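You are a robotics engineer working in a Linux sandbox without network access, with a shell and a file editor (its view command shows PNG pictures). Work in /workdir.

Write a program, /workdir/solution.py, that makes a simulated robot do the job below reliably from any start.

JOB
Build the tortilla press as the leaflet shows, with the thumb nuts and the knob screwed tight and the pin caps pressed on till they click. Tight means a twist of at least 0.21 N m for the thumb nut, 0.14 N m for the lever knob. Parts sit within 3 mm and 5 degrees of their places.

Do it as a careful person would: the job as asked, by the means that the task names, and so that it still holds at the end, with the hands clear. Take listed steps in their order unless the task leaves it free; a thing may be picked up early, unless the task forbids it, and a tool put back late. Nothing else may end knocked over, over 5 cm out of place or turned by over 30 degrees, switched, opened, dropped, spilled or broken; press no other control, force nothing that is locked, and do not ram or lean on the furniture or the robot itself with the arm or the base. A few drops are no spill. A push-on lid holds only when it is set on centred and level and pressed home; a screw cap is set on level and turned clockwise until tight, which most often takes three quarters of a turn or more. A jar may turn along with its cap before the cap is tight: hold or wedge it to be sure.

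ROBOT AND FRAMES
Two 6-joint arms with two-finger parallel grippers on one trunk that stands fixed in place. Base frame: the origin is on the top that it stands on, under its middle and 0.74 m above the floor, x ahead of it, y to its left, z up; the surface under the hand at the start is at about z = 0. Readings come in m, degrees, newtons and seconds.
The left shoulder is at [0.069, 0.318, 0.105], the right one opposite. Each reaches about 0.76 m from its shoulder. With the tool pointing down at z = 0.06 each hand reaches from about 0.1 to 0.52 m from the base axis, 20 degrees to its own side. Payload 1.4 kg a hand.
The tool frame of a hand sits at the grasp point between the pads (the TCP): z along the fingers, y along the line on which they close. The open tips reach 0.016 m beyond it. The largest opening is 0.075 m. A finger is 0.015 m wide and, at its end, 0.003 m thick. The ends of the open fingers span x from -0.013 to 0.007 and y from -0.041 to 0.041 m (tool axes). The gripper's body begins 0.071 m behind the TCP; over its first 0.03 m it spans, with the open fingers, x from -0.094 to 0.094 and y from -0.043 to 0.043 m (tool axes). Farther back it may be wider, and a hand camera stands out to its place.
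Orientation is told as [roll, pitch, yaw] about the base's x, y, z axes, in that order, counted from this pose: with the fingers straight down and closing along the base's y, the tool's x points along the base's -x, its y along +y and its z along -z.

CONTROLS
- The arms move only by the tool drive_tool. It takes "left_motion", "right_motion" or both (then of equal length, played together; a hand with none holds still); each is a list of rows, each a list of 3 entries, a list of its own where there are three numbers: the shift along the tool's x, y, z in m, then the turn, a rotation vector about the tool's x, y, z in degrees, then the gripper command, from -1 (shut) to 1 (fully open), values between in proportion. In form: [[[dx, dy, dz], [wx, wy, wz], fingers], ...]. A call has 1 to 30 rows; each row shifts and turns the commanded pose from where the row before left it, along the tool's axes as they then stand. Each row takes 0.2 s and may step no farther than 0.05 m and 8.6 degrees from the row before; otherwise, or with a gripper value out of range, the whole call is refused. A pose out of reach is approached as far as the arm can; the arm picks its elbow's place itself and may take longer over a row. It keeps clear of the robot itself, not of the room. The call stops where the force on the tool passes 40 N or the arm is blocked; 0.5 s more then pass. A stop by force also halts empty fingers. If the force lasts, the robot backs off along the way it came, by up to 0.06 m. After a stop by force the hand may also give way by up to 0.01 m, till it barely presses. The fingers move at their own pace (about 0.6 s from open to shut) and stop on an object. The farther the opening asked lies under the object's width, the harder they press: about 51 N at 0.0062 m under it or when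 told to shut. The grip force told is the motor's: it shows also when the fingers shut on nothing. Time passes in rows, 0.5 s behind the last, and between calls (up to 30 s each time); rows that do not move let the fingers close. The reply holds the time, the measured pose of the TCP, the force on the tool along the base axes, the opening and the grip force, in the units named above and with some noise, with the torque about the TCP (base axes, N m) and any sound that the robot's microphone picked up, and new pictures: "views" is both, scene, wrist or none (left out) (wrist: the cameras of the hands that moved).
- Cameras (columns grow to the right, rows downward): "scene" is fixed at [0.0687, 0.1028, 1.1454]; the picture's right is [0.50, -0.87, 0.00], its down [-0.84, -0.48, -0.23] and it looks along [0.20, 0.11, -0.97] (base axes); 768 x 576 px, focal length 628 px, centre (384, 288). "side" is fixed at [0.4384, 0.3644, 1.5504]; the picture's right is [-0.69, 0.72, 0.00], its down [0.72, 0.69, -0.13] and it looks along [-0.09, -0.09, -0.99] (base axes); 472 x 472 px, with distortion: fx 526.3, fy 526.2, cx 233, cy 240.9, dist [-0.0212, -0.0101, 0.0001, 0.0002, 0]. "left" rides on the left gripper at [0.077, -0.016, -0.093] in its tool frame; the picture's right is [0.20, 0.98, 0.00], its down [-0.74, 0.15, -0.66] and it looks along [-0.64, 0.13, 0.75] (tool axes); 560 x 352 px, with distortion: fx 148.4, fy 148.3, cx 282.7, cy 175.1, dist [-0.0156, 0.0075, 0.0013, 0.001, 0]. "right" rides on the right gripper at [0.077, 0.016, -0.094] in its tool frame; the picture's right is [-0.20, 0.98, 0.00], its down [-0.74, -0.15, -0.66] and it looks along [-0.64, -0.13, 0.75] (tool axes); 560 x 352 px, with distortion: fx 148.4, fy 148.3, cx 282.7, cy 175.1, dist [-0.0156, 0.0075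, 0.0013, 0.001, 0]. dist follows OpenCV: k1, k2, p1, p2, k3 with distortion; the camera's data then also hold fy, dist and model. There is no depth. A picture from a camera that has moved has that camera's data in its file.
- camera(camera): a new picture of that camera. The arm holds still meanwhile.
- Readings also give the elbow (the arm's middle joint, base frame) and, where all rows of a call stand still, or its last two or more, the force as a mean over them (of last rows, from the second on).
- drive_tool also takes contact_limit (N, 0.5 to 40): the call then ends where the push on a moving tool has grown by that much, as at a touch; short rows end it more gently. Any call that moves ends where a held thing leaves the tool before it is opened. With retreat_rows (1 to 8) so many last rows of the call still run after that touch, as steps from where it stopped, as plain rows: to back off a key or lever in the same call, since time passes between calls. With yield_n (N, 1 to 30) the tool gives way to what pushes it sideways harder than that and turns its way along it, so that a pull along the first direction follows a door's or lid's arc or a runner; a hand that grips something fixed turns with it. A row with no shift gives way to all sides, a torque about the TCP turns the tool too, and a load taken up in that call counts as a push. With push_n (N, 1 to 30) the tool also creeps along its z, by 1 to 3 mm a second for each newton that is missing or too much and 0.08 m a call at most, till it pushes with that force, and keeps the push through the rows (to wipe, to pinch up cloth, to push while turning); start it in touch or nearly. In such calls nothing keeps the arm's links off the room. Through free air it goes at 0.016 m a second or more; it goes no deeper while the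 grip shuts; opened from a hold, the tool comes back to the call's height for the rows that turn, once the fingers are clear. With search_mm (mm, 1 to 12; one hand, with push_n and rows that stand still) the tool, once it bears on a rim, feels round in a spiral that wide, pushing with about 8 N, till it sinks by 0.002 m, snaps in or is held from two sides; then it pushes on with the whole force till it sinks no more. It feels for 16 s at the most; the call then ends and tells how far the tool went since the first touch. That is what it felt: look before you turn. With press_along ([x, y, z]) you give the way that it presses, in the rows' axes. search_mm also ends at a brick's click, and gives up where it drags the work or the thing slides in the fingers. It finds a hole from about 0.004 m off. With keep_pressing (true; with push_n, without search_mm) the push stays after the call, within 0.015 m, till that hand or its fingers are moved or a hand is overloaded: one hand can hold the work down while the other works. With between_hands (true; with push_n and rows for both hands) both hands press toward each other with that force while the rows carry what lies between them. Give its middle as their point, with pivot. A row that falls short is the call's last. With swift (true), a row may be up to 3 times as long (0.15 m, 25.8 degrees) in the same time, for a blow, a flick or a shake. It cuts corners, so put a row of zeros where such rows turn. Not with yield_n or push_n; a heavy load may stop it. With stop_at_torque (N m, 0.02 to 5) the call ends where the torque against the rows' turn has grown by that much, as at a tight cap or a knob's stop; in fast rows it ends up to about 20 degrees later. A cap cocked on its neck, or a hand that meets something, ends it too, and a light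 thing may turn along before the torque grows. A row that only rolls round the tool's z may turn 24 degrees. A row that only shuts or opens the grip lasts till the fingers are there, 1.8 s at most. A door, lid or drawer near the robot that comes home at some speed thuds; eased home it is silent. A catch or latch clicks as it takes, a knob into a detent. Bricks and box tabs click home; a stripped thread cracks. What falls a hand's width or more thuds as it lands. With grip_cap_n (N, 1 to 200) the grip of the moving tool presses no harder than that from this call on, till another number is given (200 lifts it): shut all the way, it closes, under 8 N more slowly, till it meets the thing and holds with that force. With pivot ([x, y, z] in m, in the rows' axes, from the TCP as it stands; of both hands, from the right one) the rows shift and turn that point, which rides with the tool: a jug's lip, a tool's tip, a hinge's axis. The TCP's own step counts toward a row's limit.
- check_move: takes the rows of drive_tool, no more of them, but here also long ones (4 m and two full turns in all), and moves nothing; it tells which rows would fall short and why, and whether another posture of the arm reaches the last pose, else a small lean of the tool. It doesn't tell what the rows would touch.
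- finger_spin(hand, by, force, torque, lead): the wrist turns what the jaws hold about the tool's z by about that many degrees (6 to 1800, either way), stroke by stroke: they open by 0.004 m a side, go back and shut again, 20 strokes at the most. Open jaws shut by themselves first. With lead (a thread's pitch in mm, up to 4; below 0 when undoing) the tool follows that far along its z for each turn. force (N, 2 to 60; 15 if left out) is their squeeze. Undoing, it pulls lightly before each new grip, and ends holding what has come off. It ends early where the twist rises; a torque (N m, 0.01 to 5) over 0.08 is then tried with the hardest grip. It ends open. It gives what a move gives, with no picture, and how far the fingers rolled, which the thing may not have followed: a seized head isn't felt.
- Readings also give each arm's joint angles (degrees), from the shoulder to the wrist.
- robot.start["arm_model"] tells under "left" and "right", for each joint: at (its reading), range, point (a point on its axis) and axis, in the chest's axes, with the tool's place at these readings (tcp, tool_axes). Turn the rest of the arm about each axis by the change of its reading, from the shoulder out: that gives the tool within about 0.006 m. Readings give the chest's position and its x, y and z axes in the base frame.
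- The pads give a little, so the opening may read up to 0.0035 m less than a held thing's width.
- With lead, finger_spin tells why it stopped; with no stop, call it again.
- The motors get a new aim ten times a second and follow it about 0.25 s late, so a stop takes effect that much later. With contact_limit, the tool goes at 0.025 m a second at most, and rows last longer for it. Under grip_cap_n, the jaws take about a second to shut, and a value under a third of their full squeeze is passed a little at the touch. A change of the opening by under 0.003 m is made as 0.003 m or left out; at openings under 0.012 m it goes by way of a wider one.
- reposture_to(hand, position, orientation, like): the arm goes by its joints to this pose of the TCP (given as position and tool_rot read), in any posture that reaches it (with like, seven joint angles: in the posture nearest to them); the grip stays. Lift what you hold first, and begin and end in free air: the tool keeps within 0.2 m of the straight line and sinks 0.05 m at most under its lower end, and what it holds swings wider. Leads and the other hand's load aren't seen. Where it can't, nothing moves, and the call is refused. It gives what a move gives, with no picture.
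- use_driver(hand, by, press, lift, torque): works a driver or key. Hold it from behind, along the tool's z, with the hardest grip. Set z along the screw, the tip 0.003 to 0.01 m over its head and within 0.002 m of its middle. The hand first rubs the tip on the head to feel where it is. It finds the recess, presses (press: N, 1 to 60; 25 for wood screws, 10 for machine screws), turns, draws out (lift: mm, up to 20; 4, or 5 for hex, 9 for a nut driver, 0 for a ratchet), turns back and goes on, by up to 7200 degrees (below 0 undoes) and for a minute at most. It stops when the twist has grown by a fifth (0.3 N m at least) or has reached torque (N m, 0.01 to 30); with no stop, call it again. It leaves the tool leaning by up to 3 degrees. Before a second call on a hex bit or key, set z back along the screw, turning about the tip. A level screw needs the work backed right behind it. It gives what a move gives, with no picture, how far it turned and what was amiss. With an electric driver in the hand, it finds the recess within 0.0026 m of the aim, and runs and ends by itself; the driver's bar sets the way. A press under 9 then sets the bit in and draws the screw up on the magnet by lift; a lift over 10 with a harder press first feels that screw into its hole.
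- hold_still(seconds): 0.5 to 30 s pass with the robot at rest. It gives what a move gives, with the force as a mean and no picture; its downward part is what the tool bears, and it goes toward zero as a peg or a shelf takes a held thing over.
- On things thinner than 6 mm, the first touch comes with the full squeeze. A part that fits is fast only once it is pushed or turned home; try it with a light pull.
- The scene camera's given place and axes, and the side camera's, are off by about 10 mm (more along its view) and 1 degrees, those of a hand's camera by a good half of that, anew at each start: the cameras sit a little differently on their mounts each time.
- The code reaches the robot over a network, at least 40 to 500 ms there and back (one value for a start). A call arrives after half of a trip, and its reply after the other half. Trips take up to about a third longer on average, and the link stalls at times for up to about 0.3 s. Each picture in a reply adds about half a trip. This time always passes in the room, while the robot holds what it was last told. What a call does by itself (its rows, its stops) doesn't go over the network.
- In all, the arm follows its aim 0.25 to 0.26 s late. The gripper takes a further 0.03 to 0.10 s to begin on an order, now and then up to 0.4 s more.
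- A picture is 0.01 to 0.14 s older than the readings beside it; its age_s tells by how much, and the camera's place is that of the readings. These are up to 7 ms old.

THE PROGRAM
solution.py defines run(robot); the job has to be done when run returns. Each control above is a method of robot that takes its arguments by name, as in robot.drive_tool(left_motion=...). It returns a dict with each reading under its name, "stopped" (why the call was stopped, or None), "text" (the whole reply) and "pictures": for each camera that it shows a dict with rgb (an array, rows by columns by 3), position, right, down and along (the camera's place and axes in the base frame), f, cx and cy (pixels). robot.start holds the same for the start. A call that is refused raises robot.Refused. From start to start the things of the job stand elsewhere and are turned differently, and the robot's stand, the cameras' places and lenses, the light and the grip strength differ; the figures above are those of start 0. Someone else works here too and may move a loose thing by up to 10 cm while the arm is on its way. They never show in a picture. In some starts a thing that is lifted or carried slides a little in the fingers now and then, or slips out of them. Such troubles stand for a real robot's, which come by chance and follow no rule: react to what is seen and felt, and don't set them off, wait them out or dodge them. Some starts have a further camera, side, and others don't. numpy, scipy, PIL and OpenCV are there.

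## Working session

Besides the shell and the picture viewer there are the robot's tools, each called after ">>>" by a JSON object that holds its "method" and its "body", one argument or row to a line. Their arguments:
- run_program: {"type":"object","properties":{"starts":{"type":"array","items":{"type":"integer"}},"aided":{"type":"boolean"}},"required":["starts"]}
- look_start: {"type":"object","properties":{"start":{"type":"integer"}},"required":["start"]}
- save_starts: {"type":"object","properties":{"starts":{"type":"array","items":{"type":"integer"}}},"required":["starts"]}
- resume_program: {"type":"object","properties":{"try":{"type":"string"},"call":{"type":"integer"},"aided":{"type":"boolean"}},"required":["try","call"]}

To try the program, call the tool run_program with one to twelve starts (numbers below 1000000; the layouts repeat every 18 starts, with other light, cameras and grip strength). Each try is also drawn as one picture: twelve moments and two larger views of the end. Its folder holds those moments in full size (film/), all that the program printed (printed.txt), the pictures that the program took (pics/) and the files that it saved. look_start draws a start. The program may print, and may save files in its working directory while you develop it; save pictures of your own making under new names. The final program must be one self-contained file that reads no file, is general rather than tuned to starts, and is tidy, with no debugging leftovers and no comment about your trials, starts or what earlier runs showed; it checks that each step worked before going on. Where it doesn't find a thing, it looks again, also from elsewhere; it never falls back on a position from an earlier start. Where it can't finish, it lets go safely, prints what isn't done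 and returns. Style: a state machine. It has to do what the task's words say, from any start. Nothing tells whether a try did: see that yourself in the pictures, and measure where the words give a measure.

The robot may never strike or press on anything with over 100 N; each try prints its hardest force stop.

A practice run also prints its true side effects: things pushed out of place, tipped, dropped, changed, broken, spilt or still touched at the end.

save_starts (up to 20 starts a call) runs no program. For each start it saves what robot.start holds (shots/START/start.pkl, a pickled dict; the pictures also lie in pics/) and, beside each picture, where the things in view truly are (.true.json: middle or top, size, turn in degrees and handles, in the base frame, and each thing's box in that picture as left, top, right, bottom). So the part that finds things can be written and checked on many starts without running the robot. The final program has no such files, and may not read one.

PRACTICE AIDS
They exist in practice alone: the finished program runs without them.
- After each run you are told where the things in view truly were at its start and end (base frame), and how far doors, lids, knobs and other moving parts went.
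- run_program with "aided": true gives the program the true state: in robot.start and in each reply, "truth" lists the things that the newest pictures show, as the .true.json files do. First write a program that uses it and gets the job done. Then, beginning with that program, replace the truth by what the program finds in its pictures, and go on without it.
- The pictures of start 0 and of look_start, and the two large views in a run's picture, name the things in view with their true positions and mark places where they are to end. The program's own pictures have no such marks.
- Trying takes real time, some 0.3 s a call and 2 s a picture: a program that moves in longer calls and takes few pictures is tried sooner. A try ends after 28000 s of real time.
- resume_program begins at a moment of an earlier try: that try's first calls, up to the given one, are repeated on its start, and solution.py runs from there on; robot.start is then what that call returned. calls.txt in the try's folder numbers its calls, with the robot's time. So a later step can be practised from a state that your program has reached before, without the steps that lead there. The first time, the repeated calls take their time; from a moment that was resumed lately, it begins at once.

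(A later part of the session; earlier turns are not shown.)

>>> {"method": "run_program", "body": {
  "starts": [124,125,126,127,128,129,130,131,132,133,134,135]
}}

```text
start 124: the program ran to its end; ended at 3126 s after 1038 calls; force stops 0; side effects: none; picture: runs/056_start124/film.png
truly, at the start (base frame, m): press base middle [0.362, -0.066, 0.021], turned -95.0 degrees; hinge bracket middle [0.194, 0.141, 0.025], turned -168.0 degrees; lever bracket middle [0.101, -0.122, 0.046], turned 66.0 degrees; pressing plate middle [0.543, 0.35, 0.031], turned -41.0 degrees; pivot pin middle [0.335, 0.17, 0.011], turned 18.0 degrees; wear pad middle [0.514, -0.43, 0.009], turned 38.0 degrees; press lever middle [0.328, -0.424, 0.017], turned 128.0 degrees; pivot pin middle [0.393, 0.155, 0.011], turned 18.0 degrees; thumb nut middle [0.508, 0.163, 0.008], turned -61.0 degrees; thumb nut middle [0.431, 0.082, 0.008], turned -48.0 degrees; thumb nut middle [0.41, -0.26, 0.008], turned 61.0 degrees; thumb nut middle [0.593, -0.357, 0.008], turned -136.0 degrees; pin cap middle [0.318, -0.244, 0.011], turned -36.0 degrees; pin cap middle [0.372, -0.209, 0.011], turned -14.0 degrees; lever knob middle [0.481, -0.238, 0.017], turned 67.0 degrees; pin rest middle [0.361, 0.152, 0.007], turned -105.0 degrees
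truly, at the end (base frame, m): press base middle [0.362, -0.066, 0.021], turned -96.0 degrees; hinge bracket middle [0.48, -0.077, 0.05], turned -96.0 degrees; lever bracket middle [0.245, -0.054, 0.072], turned 84.0 degrees; pressing plate middle [0.384, -0.067, 0.057], turned -95.0 degrees; pivot pin middle [0.246, -0.05, 0.103], turned -6.0 degrees; wear pad middle [0.353, -0.065, 0.085], turned -5.0 degrees; press lever middle [0.356, -0.064, 0.11], turned -96.0 degrees; pivot pin middle [0.481, -0.074, 0.061], turned -6.0 degrees; thumb nut middle [0.486, -0.009, 0.037], turned -102.0 degrees; thumb nut middle [0.239, -0.111, 0.037], turned -113.0 degrees; thumb nut middle [0.25, 0.003, 0.037], turned 99.0 degrees; thumb nut middle [0.473, -0.145, 0.037], turned -135.0 degrees; pin cap middle [0.243, -0.082, 0.103], turned 174.0 degrees; pin cap middle [0.478, -0.105, 0.061], turned 174.0 degrees; lever knob middle [0.462, -0.075, 0.132], turned 76.0 degrees
lever bracket: done
hinge bracket: done
thumb nut 1: done
thumb nut 2: done
thumb nut 3: done
thumb nut 4: done
plate: done
hinge pin: done
hinge cap: done
wear pad: done
lever: done
lever pin: done
lever cap: done
knob: done
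The tortilla press is built.

start 125: the program ran to its end; ended at 2562 s after 913 calls; force stops 0; side effects: none; picture: runs/056_start125/film.png
truly, at the start (base frame, m): press base middle [0.361, 0.238, 0.021], turned -93.0 degrees; hinge bracket middle [0.187, 0.519, 0.025], turned -30.0 degrees; lever bracket middle [0.136, -0.068, 0.046], turned 97.0 degrees; pressing plate middle [0.454, 0.619, 0.031], turned 2.0 degrees; pivot pin middle [0.329, 0.42, 0.011], turned 25.0 degrees; wear pad middle [0.354, -0.06, 0.009], turned -18.0 degrees; press lever middle [0.367, -0.238, 0.017], turned -126.0 degrees; pivot pin middle [0.389, 0.411, 0.011], turned 25.0 degrees; thumb nut middle [0.136, 0.189, 0.008], turned -96.0 degrees; thumb nut middle [0.451, 0.461, 0.008], turned -73.0 degrees; thumb nut middle [0.479, 0.045, 0.008], turned -172.0 degrees; thumb nut middle [0.267, 0.04, 0.008], turned -105.0 degrees; pin cap middle [0.356, 0.078, 0.011], turned -20.0 degrees; pin cap middle [0.402, 0.072, 0.011], turned -40.0 degrees; lever knob middle [0.496, -0.048, 0.017], turned -126.0 degrees; pin rest middle [0.357, 0.405, 0.007], turned -98.0 degrees
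truly, at the end (base frame, m): press base middle [0.36, 0.238, 0.021], turned -93.0 degrees; hinge bracket middle [0.479, 0.232, 0.05], turned -93.0 degrees; lever bracket middle [0.243, 0.244, 0.072], turned 87.0 degrees; pressing plate middle [0.382, 0.237, 0.057], turned -93.0 degrees; pivot pin middle [0.479, 0.235, 0.061], turned -4.0 degrees; wear pad middle [0.351, 0.239, 0.085], turned -3.0 degrees; press lever middle [0.352, 0.238, 0.11], turned -93.0 degrees; pivot pin middle [0.243, 0.248, 0.103], turned -3.0 degrees; thumb nut middle [0.24, 0.187, 0.037], turned -149.0 degrees; thumb nut middle [0.482, 0.3, 0.037], turned -113.0 degrees; thumb nut middle [0.475, 0.164, 0.037], turned 177.0 degrees; thumb nut middle [0.246, 0.301, 0.037], turned -27.0 degrees; pin cap middle [0.241, 0.216, 0.103], turned 177.0 degrees; pin cap middle [0.477, 0.203, 0.061], turned -4.0 degrees; lever knob middle [0.458, 0.232, 0.132], turned -99.0 degrees; pin rest middle [0.357, 0.405, 0.007], turned -98.0 degrees
lever bracket: done
hinge bracket: done
thumb nut 1: done
thumb nut 2: done
thumb nut 3: done
thumb nut 4: done
plate: done
hinge pin: done
hinge cap: done
wear pad: done
lever: done
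lever pin: done
lever cap: done
knob: done
The tortilla press is built.

start 126: the program ran to its end; ended at 2535 s after 1100 calls; force stops 0; side effects: none; picture: runs/056_start126/film.png
truly, at the start (base frame, m): press base middle [0.37, 0.25, 0.021], turned -91.0 degrees; hinge bracket middle [0.162, 0.366, 0.025], turned -104.0 degrees; lever bracket middle [0.341, -0.159, 0.046], turned -69.0 degrees; pressing plate middle [0.347, 0.669, 0.031], turned -42.0 degrees; pivot pin middle [0.359, 0.415, 0.011], turned 58.0 degrees; wear pad middle [0.125, -0.096, 0.009], turned -30.0 degrees; press lever middle [0.53, -0.119, 0.017], turned -110.0 degrees; pivot pin middle [0.414, 0.44, 0.011], turned 58.0 degrees; thumb nut middle [0.142, 0.226, 0.008], turned -70.0 degrees; thumb nut middle [0.489, 0.38, 0.008], turned -109.0 degrees; thumb nut middle [0.274, 0.102, 0.008], turned -142.0 degrees; thumb nut middle [0.338, 0.037, 0.008], turned 151.0 degrees; pin cap middle [0.459, 0.111, 0.011], turned -25.0 degrees; pin cap middle [0.358, 0.126, 0.011], turned -25.0 degrees; lever knob middle [0.086, 0.078, 0.017], turned -128.0 degrees; pin rest middle [0.391, 0.418, 0.007], turned -66.0 degrees
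truly, at the end (base frame, m): press base middle [0.369, 0.253, 0.021], turned -92.0 degrees; hinge bracket middle [0.486, 0.25, 0.05], turned -91.0 degrees; lever bracket middle [0.251, 0.257, 0.072], turned -92.0 degrees; pressing plate middle [0.389, 0.252, 0.057], turned -92.0 degrees; pivot pin middle [0.487, 0.252, 0.061], turned 178.0 degrees; wear pad middle [0.358, 0.252, 0.085], turned -1.0 degrees; press lever middle [0.361, 0.254, 0.11], turned -91.0 degrees; pivot pin middle [0.252, 0.259, 0.104], turned -6.0 degrees; thumb nut middle [0.485, 0.181, 0.037], turned -123.0 degrees; thumb nut middle [0.489, 0.317, 0.037], turned -145.0 degrees; thumb nut middle [0.249, 0.199, 0.037], turned -165.0 degrees; thumb nut middle [0.253, 0.313, 0.037], turned -140.0 degrees; pin cap middle [0.256, 0.228, 0.041], turned -23.0 degrees; pin cap middle [0.486, 0.221, 0.061], turned -2.0 degrees; lever knob middle [0.086, 0.078, 0.017], turned -128.0 degrees; pin rest middle [0.391, 0.418, 0.007], turned -66.0 degrees
lever bracket: done
hinge bracket: done
thumb nut 1: done
thumb nut 2: done
thumb nut 3: done
thumb nut 4: the right hand cannot reach there
thumb nut 4: done
plate: done
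hinge pin: done
hinge cap: done
wear pad: done
lever: done
lever pin: done
lever cap: the fingers closed to 0.0066 m on the cap
lever cap: the fingers closed to 0.0066 m on the cap
lever cap: the fingers closed to 0.0066 m on the cap
lever cap: the fingers closed to 0.0066 m on the cap
lever cap: the fingers closed to 0.0290 m on the pin
lever cap: the fingers closed to 0.0066 m on the cap

start 127: the program ran to its end; ended at 2663 s after 968 calls; force stops 0; side effects: none; picture: runs/056_start127/film.png
truly, at the start (base frame, m): press base middle [0.366, -0.252, 0.021], turned -81.0 degrees; hinge bracket middle [0.184, -0.089, 0.025], turned 177.0 degrees; lever bracket middle [0.128, -0.477, 0.046], turned 133.0 degrees; pressing plate middle [0.47, 0.142, 0.031], turned -73.0 degrees; pivot pin middle [0.321, -0.054, 0.011], turned 45.0 degrees; wear pad middle [0.147, -0.26, 0.009], turned -79.0 degrees; press lever middle [0.519, -0.637, 0.017], turned 15.0 degrees; pivot pin middle [0.38, -0.042, 0.011], turned 45.0 degrees; thumb nut middle [0.469, -0.031, 0.008], turned 79.0 degrees; thumb nut middle [0.192, 0.006, 0.008], turned -84.0 degrees; thumb nut middle [0.425, -0.512, 0.008], turned 156.0 degrees; thumb nut middle [0.161, -0.379, 0.008], turned -85.0 degrees; pin cap middle [0.257, -0.4, 0.011], turned -3.0 degrees; pin cap middle [0.473, -0.414, 0.011], turned -25.0 degrees; lever knob middle [0.237, -0.461, 0.017], turned 1.0 degrees; pin rest middle [0.352, -0.059, 0.007], turned -79.0 degrees
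truly, at the end (base frame, m): press base middle [0.365, -0.252, 0.021], turned -81.0 degrees; hinge bracket middle [0.483, -0.234, 0.05], turned 99.0 degrees; lever bracket middle [0.249, -0.27, 0.072], turned -81.0 degrees; pressing plate middle [0.387, -0.249, 0.057], turned -81.0 degrees; pivot pin middle [0.482, -0.23, 0.061], turned 9.0 degrees; wear pad middle [0.356, -0.254, 0.085], turned -171.0 degrees; press lever middle [0.356, -0.253, 0.11], turned -81.0 degrees; pivot pin middle [0.248, -0.267, 0.103], turned 9.0 degrees; thumb nut middle [0.472, -0.167, 0.037], turned 53.0 degrees; thumb nut middle [0.24, -0.213, 0.037], turned -127.0 degrees; thumb nut middle [0.258, -0.326, 0.037], turned 112.0 degrees; thumb nut middle [0.492, -0.301, 0.037], turned -115.0 degrees; pin cap middle [0.253, -0.298, 0.103], turned 9.0 degrees; pin cap middle [0.487, -0.261, 0.061], turned 9.0 degrees; lever knob middle [0.461, -0.237, 0.132], turned 58.0 degrees
lever bracket: done
hinge bracket: done
thumb nut 1: done
thumb nut 2: done
thumb nut 3: done
thumb nut 4: done
plate: done
hinge pin: done
hinge cap: done
wear pad: done
lever: done
lever pin: done
lever cap: done
knob: done
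The tortilla press is built.

start 128: the program ran to its end; ended at 2524 s after 883 calls; force stops 0; side effects: none; picture: runs/056_start128/film.png
truly, at the start (base frame, m): press base middle [0.382, 0.164, 0.021], turned -89.0 degrees; hinge bracket middle [0.159, 0.399, 0.025], turned -73.0 degrees; lever bracket middle [0.156, 0.111, 0.046], turned -82.0 degrees; pressing plate middle [0.445, 0.494, 0.031], turned -98.0 degrees; pivot pin middle [0.296, 0.312, 0.011], turned 42.0 degrees; wear pad middle [0.487, -0.115, 0.009], turned 86.0 degrees; press lever middle [0.212, -0.158, 0.017], turned -122.0 degrees; pivot pin middle [0.356, 0.32, 0.011], turned 42.0 degrees; thumb nut middle [0.289, -0.015, 0.008], turned 81.0 degrees; thumb nut middle [0.488, 0.315, 0.008], turned 30.0 degrees; thumb nut middle [0.084, 0.149, 0.008], turned 67.0 degrees; thumb nut middle [0.492, -0.247, 0.008], turned 59.0 degrees; pin cap middle [0.445, 0.025, 0.011], turned -3.0 degrees; pin cap middle [0.417, -0.041, 0.011], turned -16.0 degrees; lever knob middle [0.567, -0.136, 0.017], turned -39.0 degrees; pin rest middle [0.328, 0.305, 0.007], turned -82.0 degrees
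truly, at the end (base frame, m): press base middle [0.381, 0.164, 0.021], turned -89.0 degrees; hinge bracket middle [0.5, 0.164, 0.05], turned -89.0 degrees; lever bracket middle [0.264, 0.163, 0.072], turned -89.0 degrees; pressing plate middle [0.403, 0.163, 0.057], turned -90.0 degrees; pivot pin middle [0.5, 0.167, 0.061], turned -1.0 degrees; wear pad middle [0.372, 0.163, 0.085], turned 0.0 degrees; press lever middle [0.372, 0.164, 0.11], turned -90.0 degrees; pivot pin middle [0.263, 0.166, 0.103], turned 0.0 degrees; thumb nut middle [0.264, 0.106, 0.037], turned 73.0 degrees; thumb nut middle [0.499, 0.233, 0.037], turned -14.0 degrees; thumb nut middle [0.263, 0.22, 0.037], turned 135.0 degrees; thumb nut middle [0.5, 0.097, 0.037], turned 65.0 degrees; pin cap middle [0.263, 0.135, 0.103], turned 0.0 degrees; pin cap middle [0.499, 0.136, 0.061], turned -1.0 degrees; lever knob middle [0.479, 0.165, 0.132], turned -9.0 degrees
lever bracket: done
hinge bracket: done
thumb nut 1: done
thumb nut 2: done
thumb nut 3: done
thumb nut 4: done
plate: done
hinge pin: done
hinge cap: done
wear pad: done
lever: done
lever pin: done
lever cap: done
knob: done
The tortilla press is built.

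start 129: the program ran to its end; ended at 2906 s after 1034 calls; force stops 0; side effects: none; picture: runs/056_start129/film.png
truly, at the start (base frame, m): press base middle [0.35, 0.158, 0.021], turned -87.0 degrees; hinge bracket middle [0.17, 0.425, 0.025], turned 33.0 degrees; lever bracket middle [0.243, -0.15, 0.046], turned -101.0 degrees; pressing plate middle [0.521, 0.602, 0.031], turned -35.0 degrees; pivot pin middle [0.363, 0.34, 0.011], turned 62.0 degrees; wear pad middle [0.156, -0.053, 0.009], turned 156.0 degrees; press lever middle [0.36, -0.177, 0.017], turned -13.0 degrees; pivot pin middle [0.416, 0.368, 0.011], turned 62.0 degrees; thumb nut middle [0.273, -0.029, 0.008], turned 98.0 degrees; thumb nut middle [0.491, 0.373, 0.008], turned 116.0 degrees; thumb nut middle [0.088, 0.062, 0.008], turned 104.0 degrees; thumb nut middle [0.548, -0.271, 0.008], turned 74.0 degrees; pin cap middle [0.295, 0.025, 0.011], turned -55.0 degrees; pin cap middle [0.473, 0.028, 0.011], turned -48.0 degrees; lever knob middle [0.457, -0.079, 0.017], turned 68.0 degrees; pin rest middle [0.395, 0.344, 0.007], turned -62.0 degrees
truly, at the end (base frame, m): press base middle [0.349, 0.159, 0.021], turned -87.0 degrees; hinge bracket middle [0.468, 0.165, 0.05], turned -87.0 degrees; lever bracket middle [0.232, 0.153, 0.072], turned -87.0 degrees; pressing plate middle [0.371, 0.16, 0.057], turned -86.0 degrees; pivot pin middle [0.468, 0.168, 0.061], turned -178.0 degrees; wear pad middle [0.34, 0.159, 0.085], turned -176.0 degrees; press lever middle [0.34, 0.158, 0.11], turned -87.0 degrees; pivot pin middle [0.231, 0.155, 0.103], turned -177.0 degrees; thumb nut middle [0.471, 0.098, 0.037], turned 138.0 degrees; thumb nut middle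 [0.235, 0.095, 0.037], turned -15.0 degrees; thumb nut middle [0.228, 0.209, 0.037], turned 167.0 degrees; thumb nut middle [0.463, 0.233, 0.037], turned 123.0 degrees; pin cap middle [0.232, 0.124, 0.103], turned -177.0 degrees; pin cap middle [0.469, 0.137, 0.061], turned -177.0 degrees; lever knob middle [0.446, 0.164, 0.132], turned 88.0 degrees; pin rest middle [0.395, 0.344, 0.007], turned -61.0 degrees
lever bracket: done
hinge bracket: done
thumb nut 1: done
thumb nut 2: the nut slipped out of the fingers
thumb nut 2: done
thumb nut 3: done
thumb nut 4: done
plate: done
hinge pin: done
hinge cap: done
wear pad: done
lever: done
lever pin: done
lever cap: done
knob: done
The tortilla press is built.

start 130: the program ran to its end; ended at 3139 s after 1063 calls; force stops 0; side effects: none; picture: runs/056_start130/film.png
truly, at the start (base frame, m): press base middle [0.365, 0.055, 0.021], turned -90.0 degrees; hinge bracket middle [0.225, 0.415, 0.025], turned 111.0 degrees; lever bracket middle [0.156, -0.19, 0.046], turned -176.0 degrees; pressing plate middle [0.489, 0.477, 0.031], turned 1.0 degrees; pivot pin middle [0.428, 0.251, 0.011], turned 21.0 degrees; wear pad middle [0.372, -0.251, 0.009], turned -128.0 degrees; press lever middle [0.372, -0.432, 0.017], turned 69.0 degrees; pivot pin middle [0.487, 0.238, 0.011], turned 21.0 degrees; thumb nut middle [0.113, 0.098, 0.008], turned 131.0 degrees; thumb nut middle [0.399, -0.151, 0.008], turned -117.0 degrees; thumb nut middle [0.2, -0.133, 0.008], turned -106.0 degrees; thumb nut middle [0.516, -0.252, 0.008], turned 173.0 degrees; pin cap middle [0.231, -0.089, 0.011], turned -30.0 degrees; pin cap middle [0.306, -0.087, 0.011], turned -23.0 degrees; lever knob middle [0.458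, -0.12, 0.017], turned 1.0 degrees; pin rest middle [0.455, 0.234, 0.007], turned -103.0 degrees
truly, at the end (base frame, m): press base middle [0.365, 0.055, 0.021], turned -90.0 degrees; hinge bracket middle [0.483, 0.054, 0.05], turned 91.0 degrees; lever bracket middle [0.247, 0.054, 0.072], turned -90.0 degrees; pressing plate middle [0.387, 0.054, 0.057], turned -90.0 degrees; pivot pin middle [0.484, 0.057, 0.061], turned -179.0 degrees; wear pad middle [0.356, 0.054, 0.085], turned 179.0 degrees; press lever middle [0.356, 0.054, 0.11], turned -90.0 degrees; pivot pin middle [0.246, 0.057, 0.103], turned 0.0 degrees; thumb nut middle [0.247, -0.003, 0.037], turned 121.0 degrees; thumb nut middle [0.483, 0.123, 0.037], turned -104.0 degrees; thumb nut middle [0.247, 0.111, 0.037], turned -117.0 degrees; thumb nut middle [0.483, -0.013, 0.037], turned -179.0 degrees; pin cap middle [0.484, 0.026, 0.061], turned -179.0 degrees; pin cap middle [0.246, 0.026, 0.103], turned -180.0 degrees; lever knob middle [0.462, 0.054, 0.132], turned 31.0 degrees
lever bracket: done
hinge bracket: done
thumb nut 1: done
thumb nut 2: done
thumb nut 3: done
thumb nut 4: done
plate: done
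hinge pin: done
hinge cap: done
wear pad: done
lever: done
lever pin: done
lever cap: done
knob: done
The tortilla press is built.

start 131: the program ran to its end; ended at 2686 s after 978 calls; force stops 0; side effects: none; picture: runs/056_start131/film.png
truly, at the start (base frame, m): press base middle [0.319, -0.004, 0.021], turned -92.0 degrees; hinge bracket middle [0.027, 0.152, 0.025], turned 31.0 degrees; lever bracket middle [0.371, -0.286, 0.046], turned -88.0 degrees; pressing plate middle [0.443, 0.422, 0.031], turned 87.0 degrees; pivot pin middle [0.296, 0.175, 0.011], turned 31.0 degrees; wear pad middle [0.168, -0.345, 0.009], turned -27.0 degrees; press lever middle [0.446, -0.503, 0.017], turned -11.0 degrees; pivot pin middle [0.356, 0.172, 0.011], turned 31.0 degrees; thumb nut middle [0.047, -0.069, 0.008], turned 111.0 degrees; thumb nut middle [0.429, 0.137, 0.008], turned -179.0 degrees; thumb nut middle [0.11, -0.077, 0.008], turned -8.0 degrees; thumb nut middle [0.251, -0.257, 0.008], turned 158.0 degrees; pin cap middle [0.404, -0.176, 0.011], turned -21.0 degrees; pin cap middle [0.355, -0.179, 0.011], turned 4.0 degrees; lever knob middle [0.181, -0.271, 0.017], turned 166.0 degrees; pin rest middle [0.326, 0.162, 0.007], turned -93.0 degrees
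truly, at the end (base frame, m): press base middle [0.319, -0.004, 0.021], turned -92.0 degrees; hinge bracket middle [0.437, -0.008, 0.05], turned 88.0 degrees; lever bracket middle [0.201, 0.001, 0.072], turned -92.0 degrees; pressing plate middle [0.34, -0.004, 0.057], turned -92.0 degrees; pivot pin middle [0.437, -0.005, 0.061], turned -2.0 degrees; wear pad middle [0.308, -0.004, 0.085], turned 178.0 degrees; press lever middle [0.311, -0.004, 0.11], turned -93.0 degrees; pivot pin middle [0.202, 0.004, 0.103], turned -2.0 degrees; thumb nut middle [0.435, -0.077, 0.037], turned 41.0 degrees; thumb nut middle [0.199, -0.056, 0.037], turned 126.0 degrees; thumb nut middle [0.204, 0.057, 0.037], turned -46.0 degrees; thumb nut middle [0.44, 0.059, 0.037], turned -150.0 degrees; pin cap middle [0.436, -0.036, 0.061], turned 178.0 degrees; pin cap middle [0.2, -0.027, 0.103], turned 178.0 degrees; lever knob middle [0.418, -0.009, 0.132], turned -108.0 degrees
lever bracket: done
hinge bracket: done
thumb nut 1: done
thumb nut 2: done
thumb nut 3: done
thumb nut 4: done
plate: done
hinge pin: done
hinge cap: done
wear pad: done
lever: done
lever pin: done
lever cap: done
knob: done
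The tortilla press is built.

start 132: the program ran to its end; ended at 2800 s after 987 calls; force stops 0; side effects: none; picture: runs/056_start132/film.png
truly, at the start (base frame, m): press base middle [0.365, -0.045, 0.021], turned -90.0 degrees; hinge bracket middle [0.098, 0.13, 0.025], turned -179.0 degrees; lever bracket middle [0.339, -0.306, 0.046], turned 89.0 degrees; pressing plate middle [0.545, 0.386, 0.031], turned -18.0 degrees; pivot pin middle [0.315, 0.15, 0.011], turned 30.0 degrees; wear pad middle [0.203, -0.248, 0.009], turned -31.0 degrees; press lever middle [0.323, -0.529, 0.017], turned 67.0 degrees; pivot pin middle [0.375, 0.147, 0.011], turned 30.0 degrees; thumb nut middle [0.332, 0.293, 0.008], turned -10.0 degrees; thumb nut middle [0.449, 0.118, 0.008], turned -14.0 degrees; thumb nut middle [0.449, -0.247, 0.008], turned 88.0 degrees; thumb nut middle [0.561, -0.43, 0.008], turned -166.0 degrees; pin cap middle [0.289, -0.215, 0.011], turned -31.0 degrees; pin cap middle [0.404, -0.182, 0.011], turned -35.0 degrees; lever knob middle [0.458, -0.41, 0.017], turned -22.0 degrees; pin rest middle [0.344, 0.137, 0.007], turned -93.0 degrees
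truly, at the end (base frame, m): press base middle [0.365, -0.045, 0.021], turned -90.0 degrees; hinge bracket middle [0.484, -0.046, 0.051], turned 91.0 degrees; lever bracket middle [0.247, -0.044, 0.072], turned 90.0 degrees; pressing plate middle [0.386, -0.045, 0.057], turned -91.0 degrees; pivot pin middle [0.484, -0.044, 0.061], turned 0.0 degrees; wear pad middle [0.355, -0.045, 0.085], turned -1.0 degrees; press lever middle [0.358, -0.045, 0.11], turned -91.0 degrees; pivot pin middle [0.248, -0.042, 0.103], turned 0.0 degrees; thumb nut middle [0.247, -0.102, 0.037], turned -94.0 degrees; thumb nut middle [0.484, 0.023, 0.037], turned -34.0 degrees; thumb nut middle [0.248, 0.012, 0.037], turned 126.0 degrees; thumb nut middle [0.483, -0.113, 0.037], turned -159.0 degrees; pin cap middle [0.484, -0.076, 0.061], turned -180.0 degrees; pin cap middle [0.248, -0.073, 0.103], turned -180.0 degrees; lever knob middle [0.464, -0.046, 0.132], turned 27.0 degrees
lever bracket: done
hinge bracket: done
thumb nut 1: done
thumb nut 2: done
thumb nut 3: done
thumb nut 4: done
plate: done
hinge pin: done
hinge cap: done
wear pad: done
lever: done
lever pin: done
lever cap: done
knob: done
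The tortilla press is built.

start 133: the program ran to its end; ended at 2579 s after 926 calls; force stops 0; side effects: none; picture: runs/056_start133/film.png
truly, at the start (base frame, m): press base middle [0.355, 0.138, 0.021], turned -87.0 degrees; hinge bracket middle [0.159, 0.4, 0.025], turned -175.0 degrees; lever bracket middle [0.161, -0.057, 0.046], turned -51.0 degrees; pressing plate middle [0.496, 0.499, 0.031], turned -90.0 degrees; pivot pin middle [0.39, 0.317, 0.011], turned 40.0 degrees; wear pad middle [0.474, -0.048, 0.009], turned -91.0 degrees; press lever middle [0.461, -0.3, 0.017], turned -142.0 degrees; pivot pin middle [0.449, 0.323, 0.011], turned 40.0 degrees; thumb nut middle [0.241, 0.54, 0.008], turned 117.0 degrees; thumb nut middle [0.497, 0.36, 0.008], turned 94.0 degrees; thumb nut middle [0.299, 0.391, 0.008], turned 106.0 degrees; thumb nut middle [0.402, -0.076, 0.008], turned -11.0 degrees; pin cap middle [0.349, -0.029, 0.011], turned -38.0 degrees; pin cap middle [0.392, -0.011, 0.011], turned -31.0 degrees; lever knob middle [0.333, -0.136, 0.017], turned -63.0 degrees; pin rest middle [0.421, 0.309, 0.007], turned -84.0 degrees
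truly, at the end (base frame, m): press base middle [0.355, 0.139, 0.021], turned -86.0 degrees; hinge bracket middle [0.472, 0.146, 0.051], turned -86.0 degrees; lever bracket middle [0.238, 0.132, 0.072], turned 94.0 degrees; pressing plate middle [0.376, 0.14, 0.057], turned -87.0 degrees; pivot pin middle [0.472, 0.149, 0.061], turned 3.0 degrees; wear pad middle [0.345, 0.139, 0.085], turned 4.0 degrees; press lever middle [0.347, 0.139, 0.11], turned -86.0 degrees; pivot pin middle [0.238, 0.134, 0.103], turned -176.0 degrees; thumb nut middle [0.233, 0.188, 0.037], turned 68.0 degrees; thumb nut middle [0.24, 0.074, 0.037], turned -2.0 degrees; thumb nut middle [0.468, 0.214, 0.037], turned 58.0 degrees; thumb nut middle [0.477, 0.078, 0.037], turned -10.0 degrees; pin cap middle [0.24, 0.103, 0.103], turned -176.0 degrees; pin cap middle [0.473, 0.117, 0.061], turned 3.0 degrees; lever knob middle [0.453, 0.146, 0.132], turned -29.0 degrees
lever bracket: done
hinge bracket: done
thumb nut 1: done
thumb nut 2: the nut slipped out of the fingers
thumb nut 2: done
thumb nut 3: done
thumb nut 4: done
plate: done
hinge pin: done
hinge cap: done
wear pad: done
lever: done
lever pin: done
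lever cap: done
knob: done
The tortilla press is built.

start 134: the program ran to its end; ended at 2103 s after 819 calls; force stops 0; side effects: none; picture: runs/056_start134/film.png
truly, at the start (base frame, m): press base middle [0.349, 0.255, 0.021], turned -90.0 degrees; hinge bracket middle [0.259, 0.54, 0.025], turned -141.0 degrees; lever bracket middle [0.086, 0.119, 0.046], turned -77.0 degrees; pressing plate middle [0.533, 0.668, 0.031], turned -109.0 degrees; pivot pin middle [0.361, 0.42, 0.011], turned 37.0 degrees; wear pad middle [0.433, -0.176, 0.009], turned -176.0 degrees; press lever middle [0.608, -0.11, 0.017], turned 32.0 degrees; pivot pin middle [0.421, 0.423, 0.011], turned 37.0 degrees; thumb nut middle [0.258, 0.426, 0.008], turned -168.0 degrees; thumb nut middle [0.499, 0.421, 0.008], turned 150.0 degrees; thumb nut middle [0.455, 0.041, 0.008], turned -146.0 degrees; thumb nut middle [0.287, 0.019, 0.008], turned -173.0 degrees; pin cap middle [0.352, 0.086, 0.011], turned -43.0 degrees; pin cap middle [0.462, 0.087, 0.011], turned -10.0 degrees; lever knob middle [0.395, 0.039, 0.017], turned -85.0 degrees; pin rest middle [0.391, 0.41, 0.007], turned -87.0 degrees
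truly, at the end (base frame, m): press base middle [0.348, 0.255, 0.021], turned -90.0 degrees; hinge bracket middle [0.467, 0.254, 0.05], turned 90.0 degrees; lever bracket middle [0.231, 0.255, 0.071], turned -90.0 degrees; pressing plate middle [0.37, 0.255, 0.057], turned -91.0 degrees; pivot pin middle [0.467, 0.257, 0.061], turned -2.0 degrees; wear pad middle [0.34, 0.255, 0.085], turned -1.0 degrees; press lever middle [0.34, 0.255, 0.11], turned -90.0 degrees; pivot pin middle [0.231, 0.258, 0.104], turned -4.0 degrees; thumb nut middle [0.231, 0.312, 0.037], turned 178.0 degrees; thumb nut middle [0.467, 0.323, 0.037], turned 113.0 degrees; thumb nut middle [0.466, 0.187, 0.037], turned -151.0 degrees; thumb nut middle [0.23, 0.198, 0.037], turned 162.0 degrees; pin cap middle [0.466, 0.226, 0.061], turned -2.0 degrees; pin cap middle [0.502, 0.138, 0.011], turned -15.0 degrees; lever knob middle [0.369, 0.028, 0.016], turned -61.0 degrees; pin rest middle [0.392, 0.41, 0.007], turned -86.0 degrees
lever bracket: done
hinge bracket: done
thumb nut 1: done
thumb nut 2: done
thumb nut 3: done
thumb nut 4: done
plate: done
hinge pin: done
hinge cap: done
wear pad: done
lever: done
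lever pin: done
lever cap: no grip takes the cap to its place
lever cap: no grip takes the cap to its place
lever cap: no grip takes the cap to its place
lever cap: no grip takes the cap to its place
lever cap: no grip takes the cap to its place
lever cap: no grip takes the cap to its place
lever cap: no grip takes the cap to its place

start 135: the program ran to its end; ended at 2902 s after 1082 calls; force stops 0; side effects: none; picture: runs/056_start135/film.png
truly, at the start (base frame, m): press base middle [0.329, 0.097, 0.021], turned -89.0 degrees; hinge bracket middle [0.273, 0.461, 0.025], turned 90.0 degrees; lever bracket middle [0.106, -0.127, 0.046], turned -121.0 degrees; pressing plate middle [0.459, 0.493, 0.031], turned -180.0 degrees; pivot pin middle [0.315, 0.292, 0.011], turned 11.0 degrees; wear pad middle [0.351, -0.168, 0.009], turned -59.0 degrees; press lever middle [0.331, -0.368, 0.017], turned 106.0 degrees; pivot pin middle [0.371, 0.27, 0.011], turned 11.0 degrees; thumb nut middle [0.18, 0.288, 0.008], turned 121.0 degrees; thumb nut middle [0.09, 0.124, 0.008], turned 180.0 degrees; thumb nut middle [0.286, -0.248, 0.008], turned 59.0 degrees; thumb nut middle [0.583, -0.231, 0.008], turned 26.0 degrees; pin cap middle [0.246, -0.033, 0.011], turned -11.0 degrees; pin cap middle [0.348, -0.059, 0.011], turned -18.0 degrees; lever knob middle [0.435, -0.175, 0.017], turned 16.0 degrees; pin rest middle [0.339, 0.271, 0.007], turned -112.0 degrees
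truly, at the end (base frame, m): press base middle [0.329, 0.096, 0.021], turned -88.0 degrees; hinge bracket middle [0.448, 0.1, 0.05], turned 92.0 degrees; lever bracket middle [0.211, 0.092, 0.072], turned 92.0 degrees; pressing plate middle [0.351, 0.097, 0.057], turned -88.0 degrees; pivot pin middle [0.448, 0.103, 0.061], turned 180.0 degrees; wear pad middle [0.319, 0.097, 0.085], turned 2.0 degrees; press lever middle [0.319, 0.095, 0.11], turned -88.0 degrees; pivot pin middle [0.21, 0.095, 0.103], turned -178.0 degrees; thumb nut middle [0.213, 0.036, 0.037], turned -13.0 degrees; thumb nut middle [0.21, 0.15, 0.037], turned 124.0 degrees; thumb nut middle [0.449, 0.031, 0.037], turned 10.0 degrees; thumb nut middle [0.445, 0.167, 0.037], turned 52.0 degrees; pin cap middle [0.448, 0.071, 0.061], turned 180.0 degrees; pin cap middle [0.211, 0.063, 0.103], turned -178.0 degrees; lever knob middle [0.426, 0.098, 0.132], turned 47.0 degrees; pin rest middle [0.339, 0.271, 0.007], turned -112.0 degrees
lever bracket: done
hinge bracket: done
thumb nut 1: the nut slipped out of the fingers
thumb nut 1: done
thumb nut 2: done
thumb nut 3: done
thumb nut 4: done
plate: done
hinge pin: done
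hinge cap: done
wear pad: done
lever: done
lever pin: done
lever cap: done
knob: done
The tortilla press is built.
```

```bash
cd /workdir; wc -l runs/056_start126/log.txt runs/056_start134/log.txt; grep -n "lever pin: done" runs/056_start126/log.txt runs/056_start134/log.txt; awk '/lever pin: done/{f=1} f' runs/056_start126/log.txt | cut -c1-220 | head -120
```

```text
  2202 runs/056_start126/log.txt
  1887 runs/056_start134/log.txt
  4089 total
```

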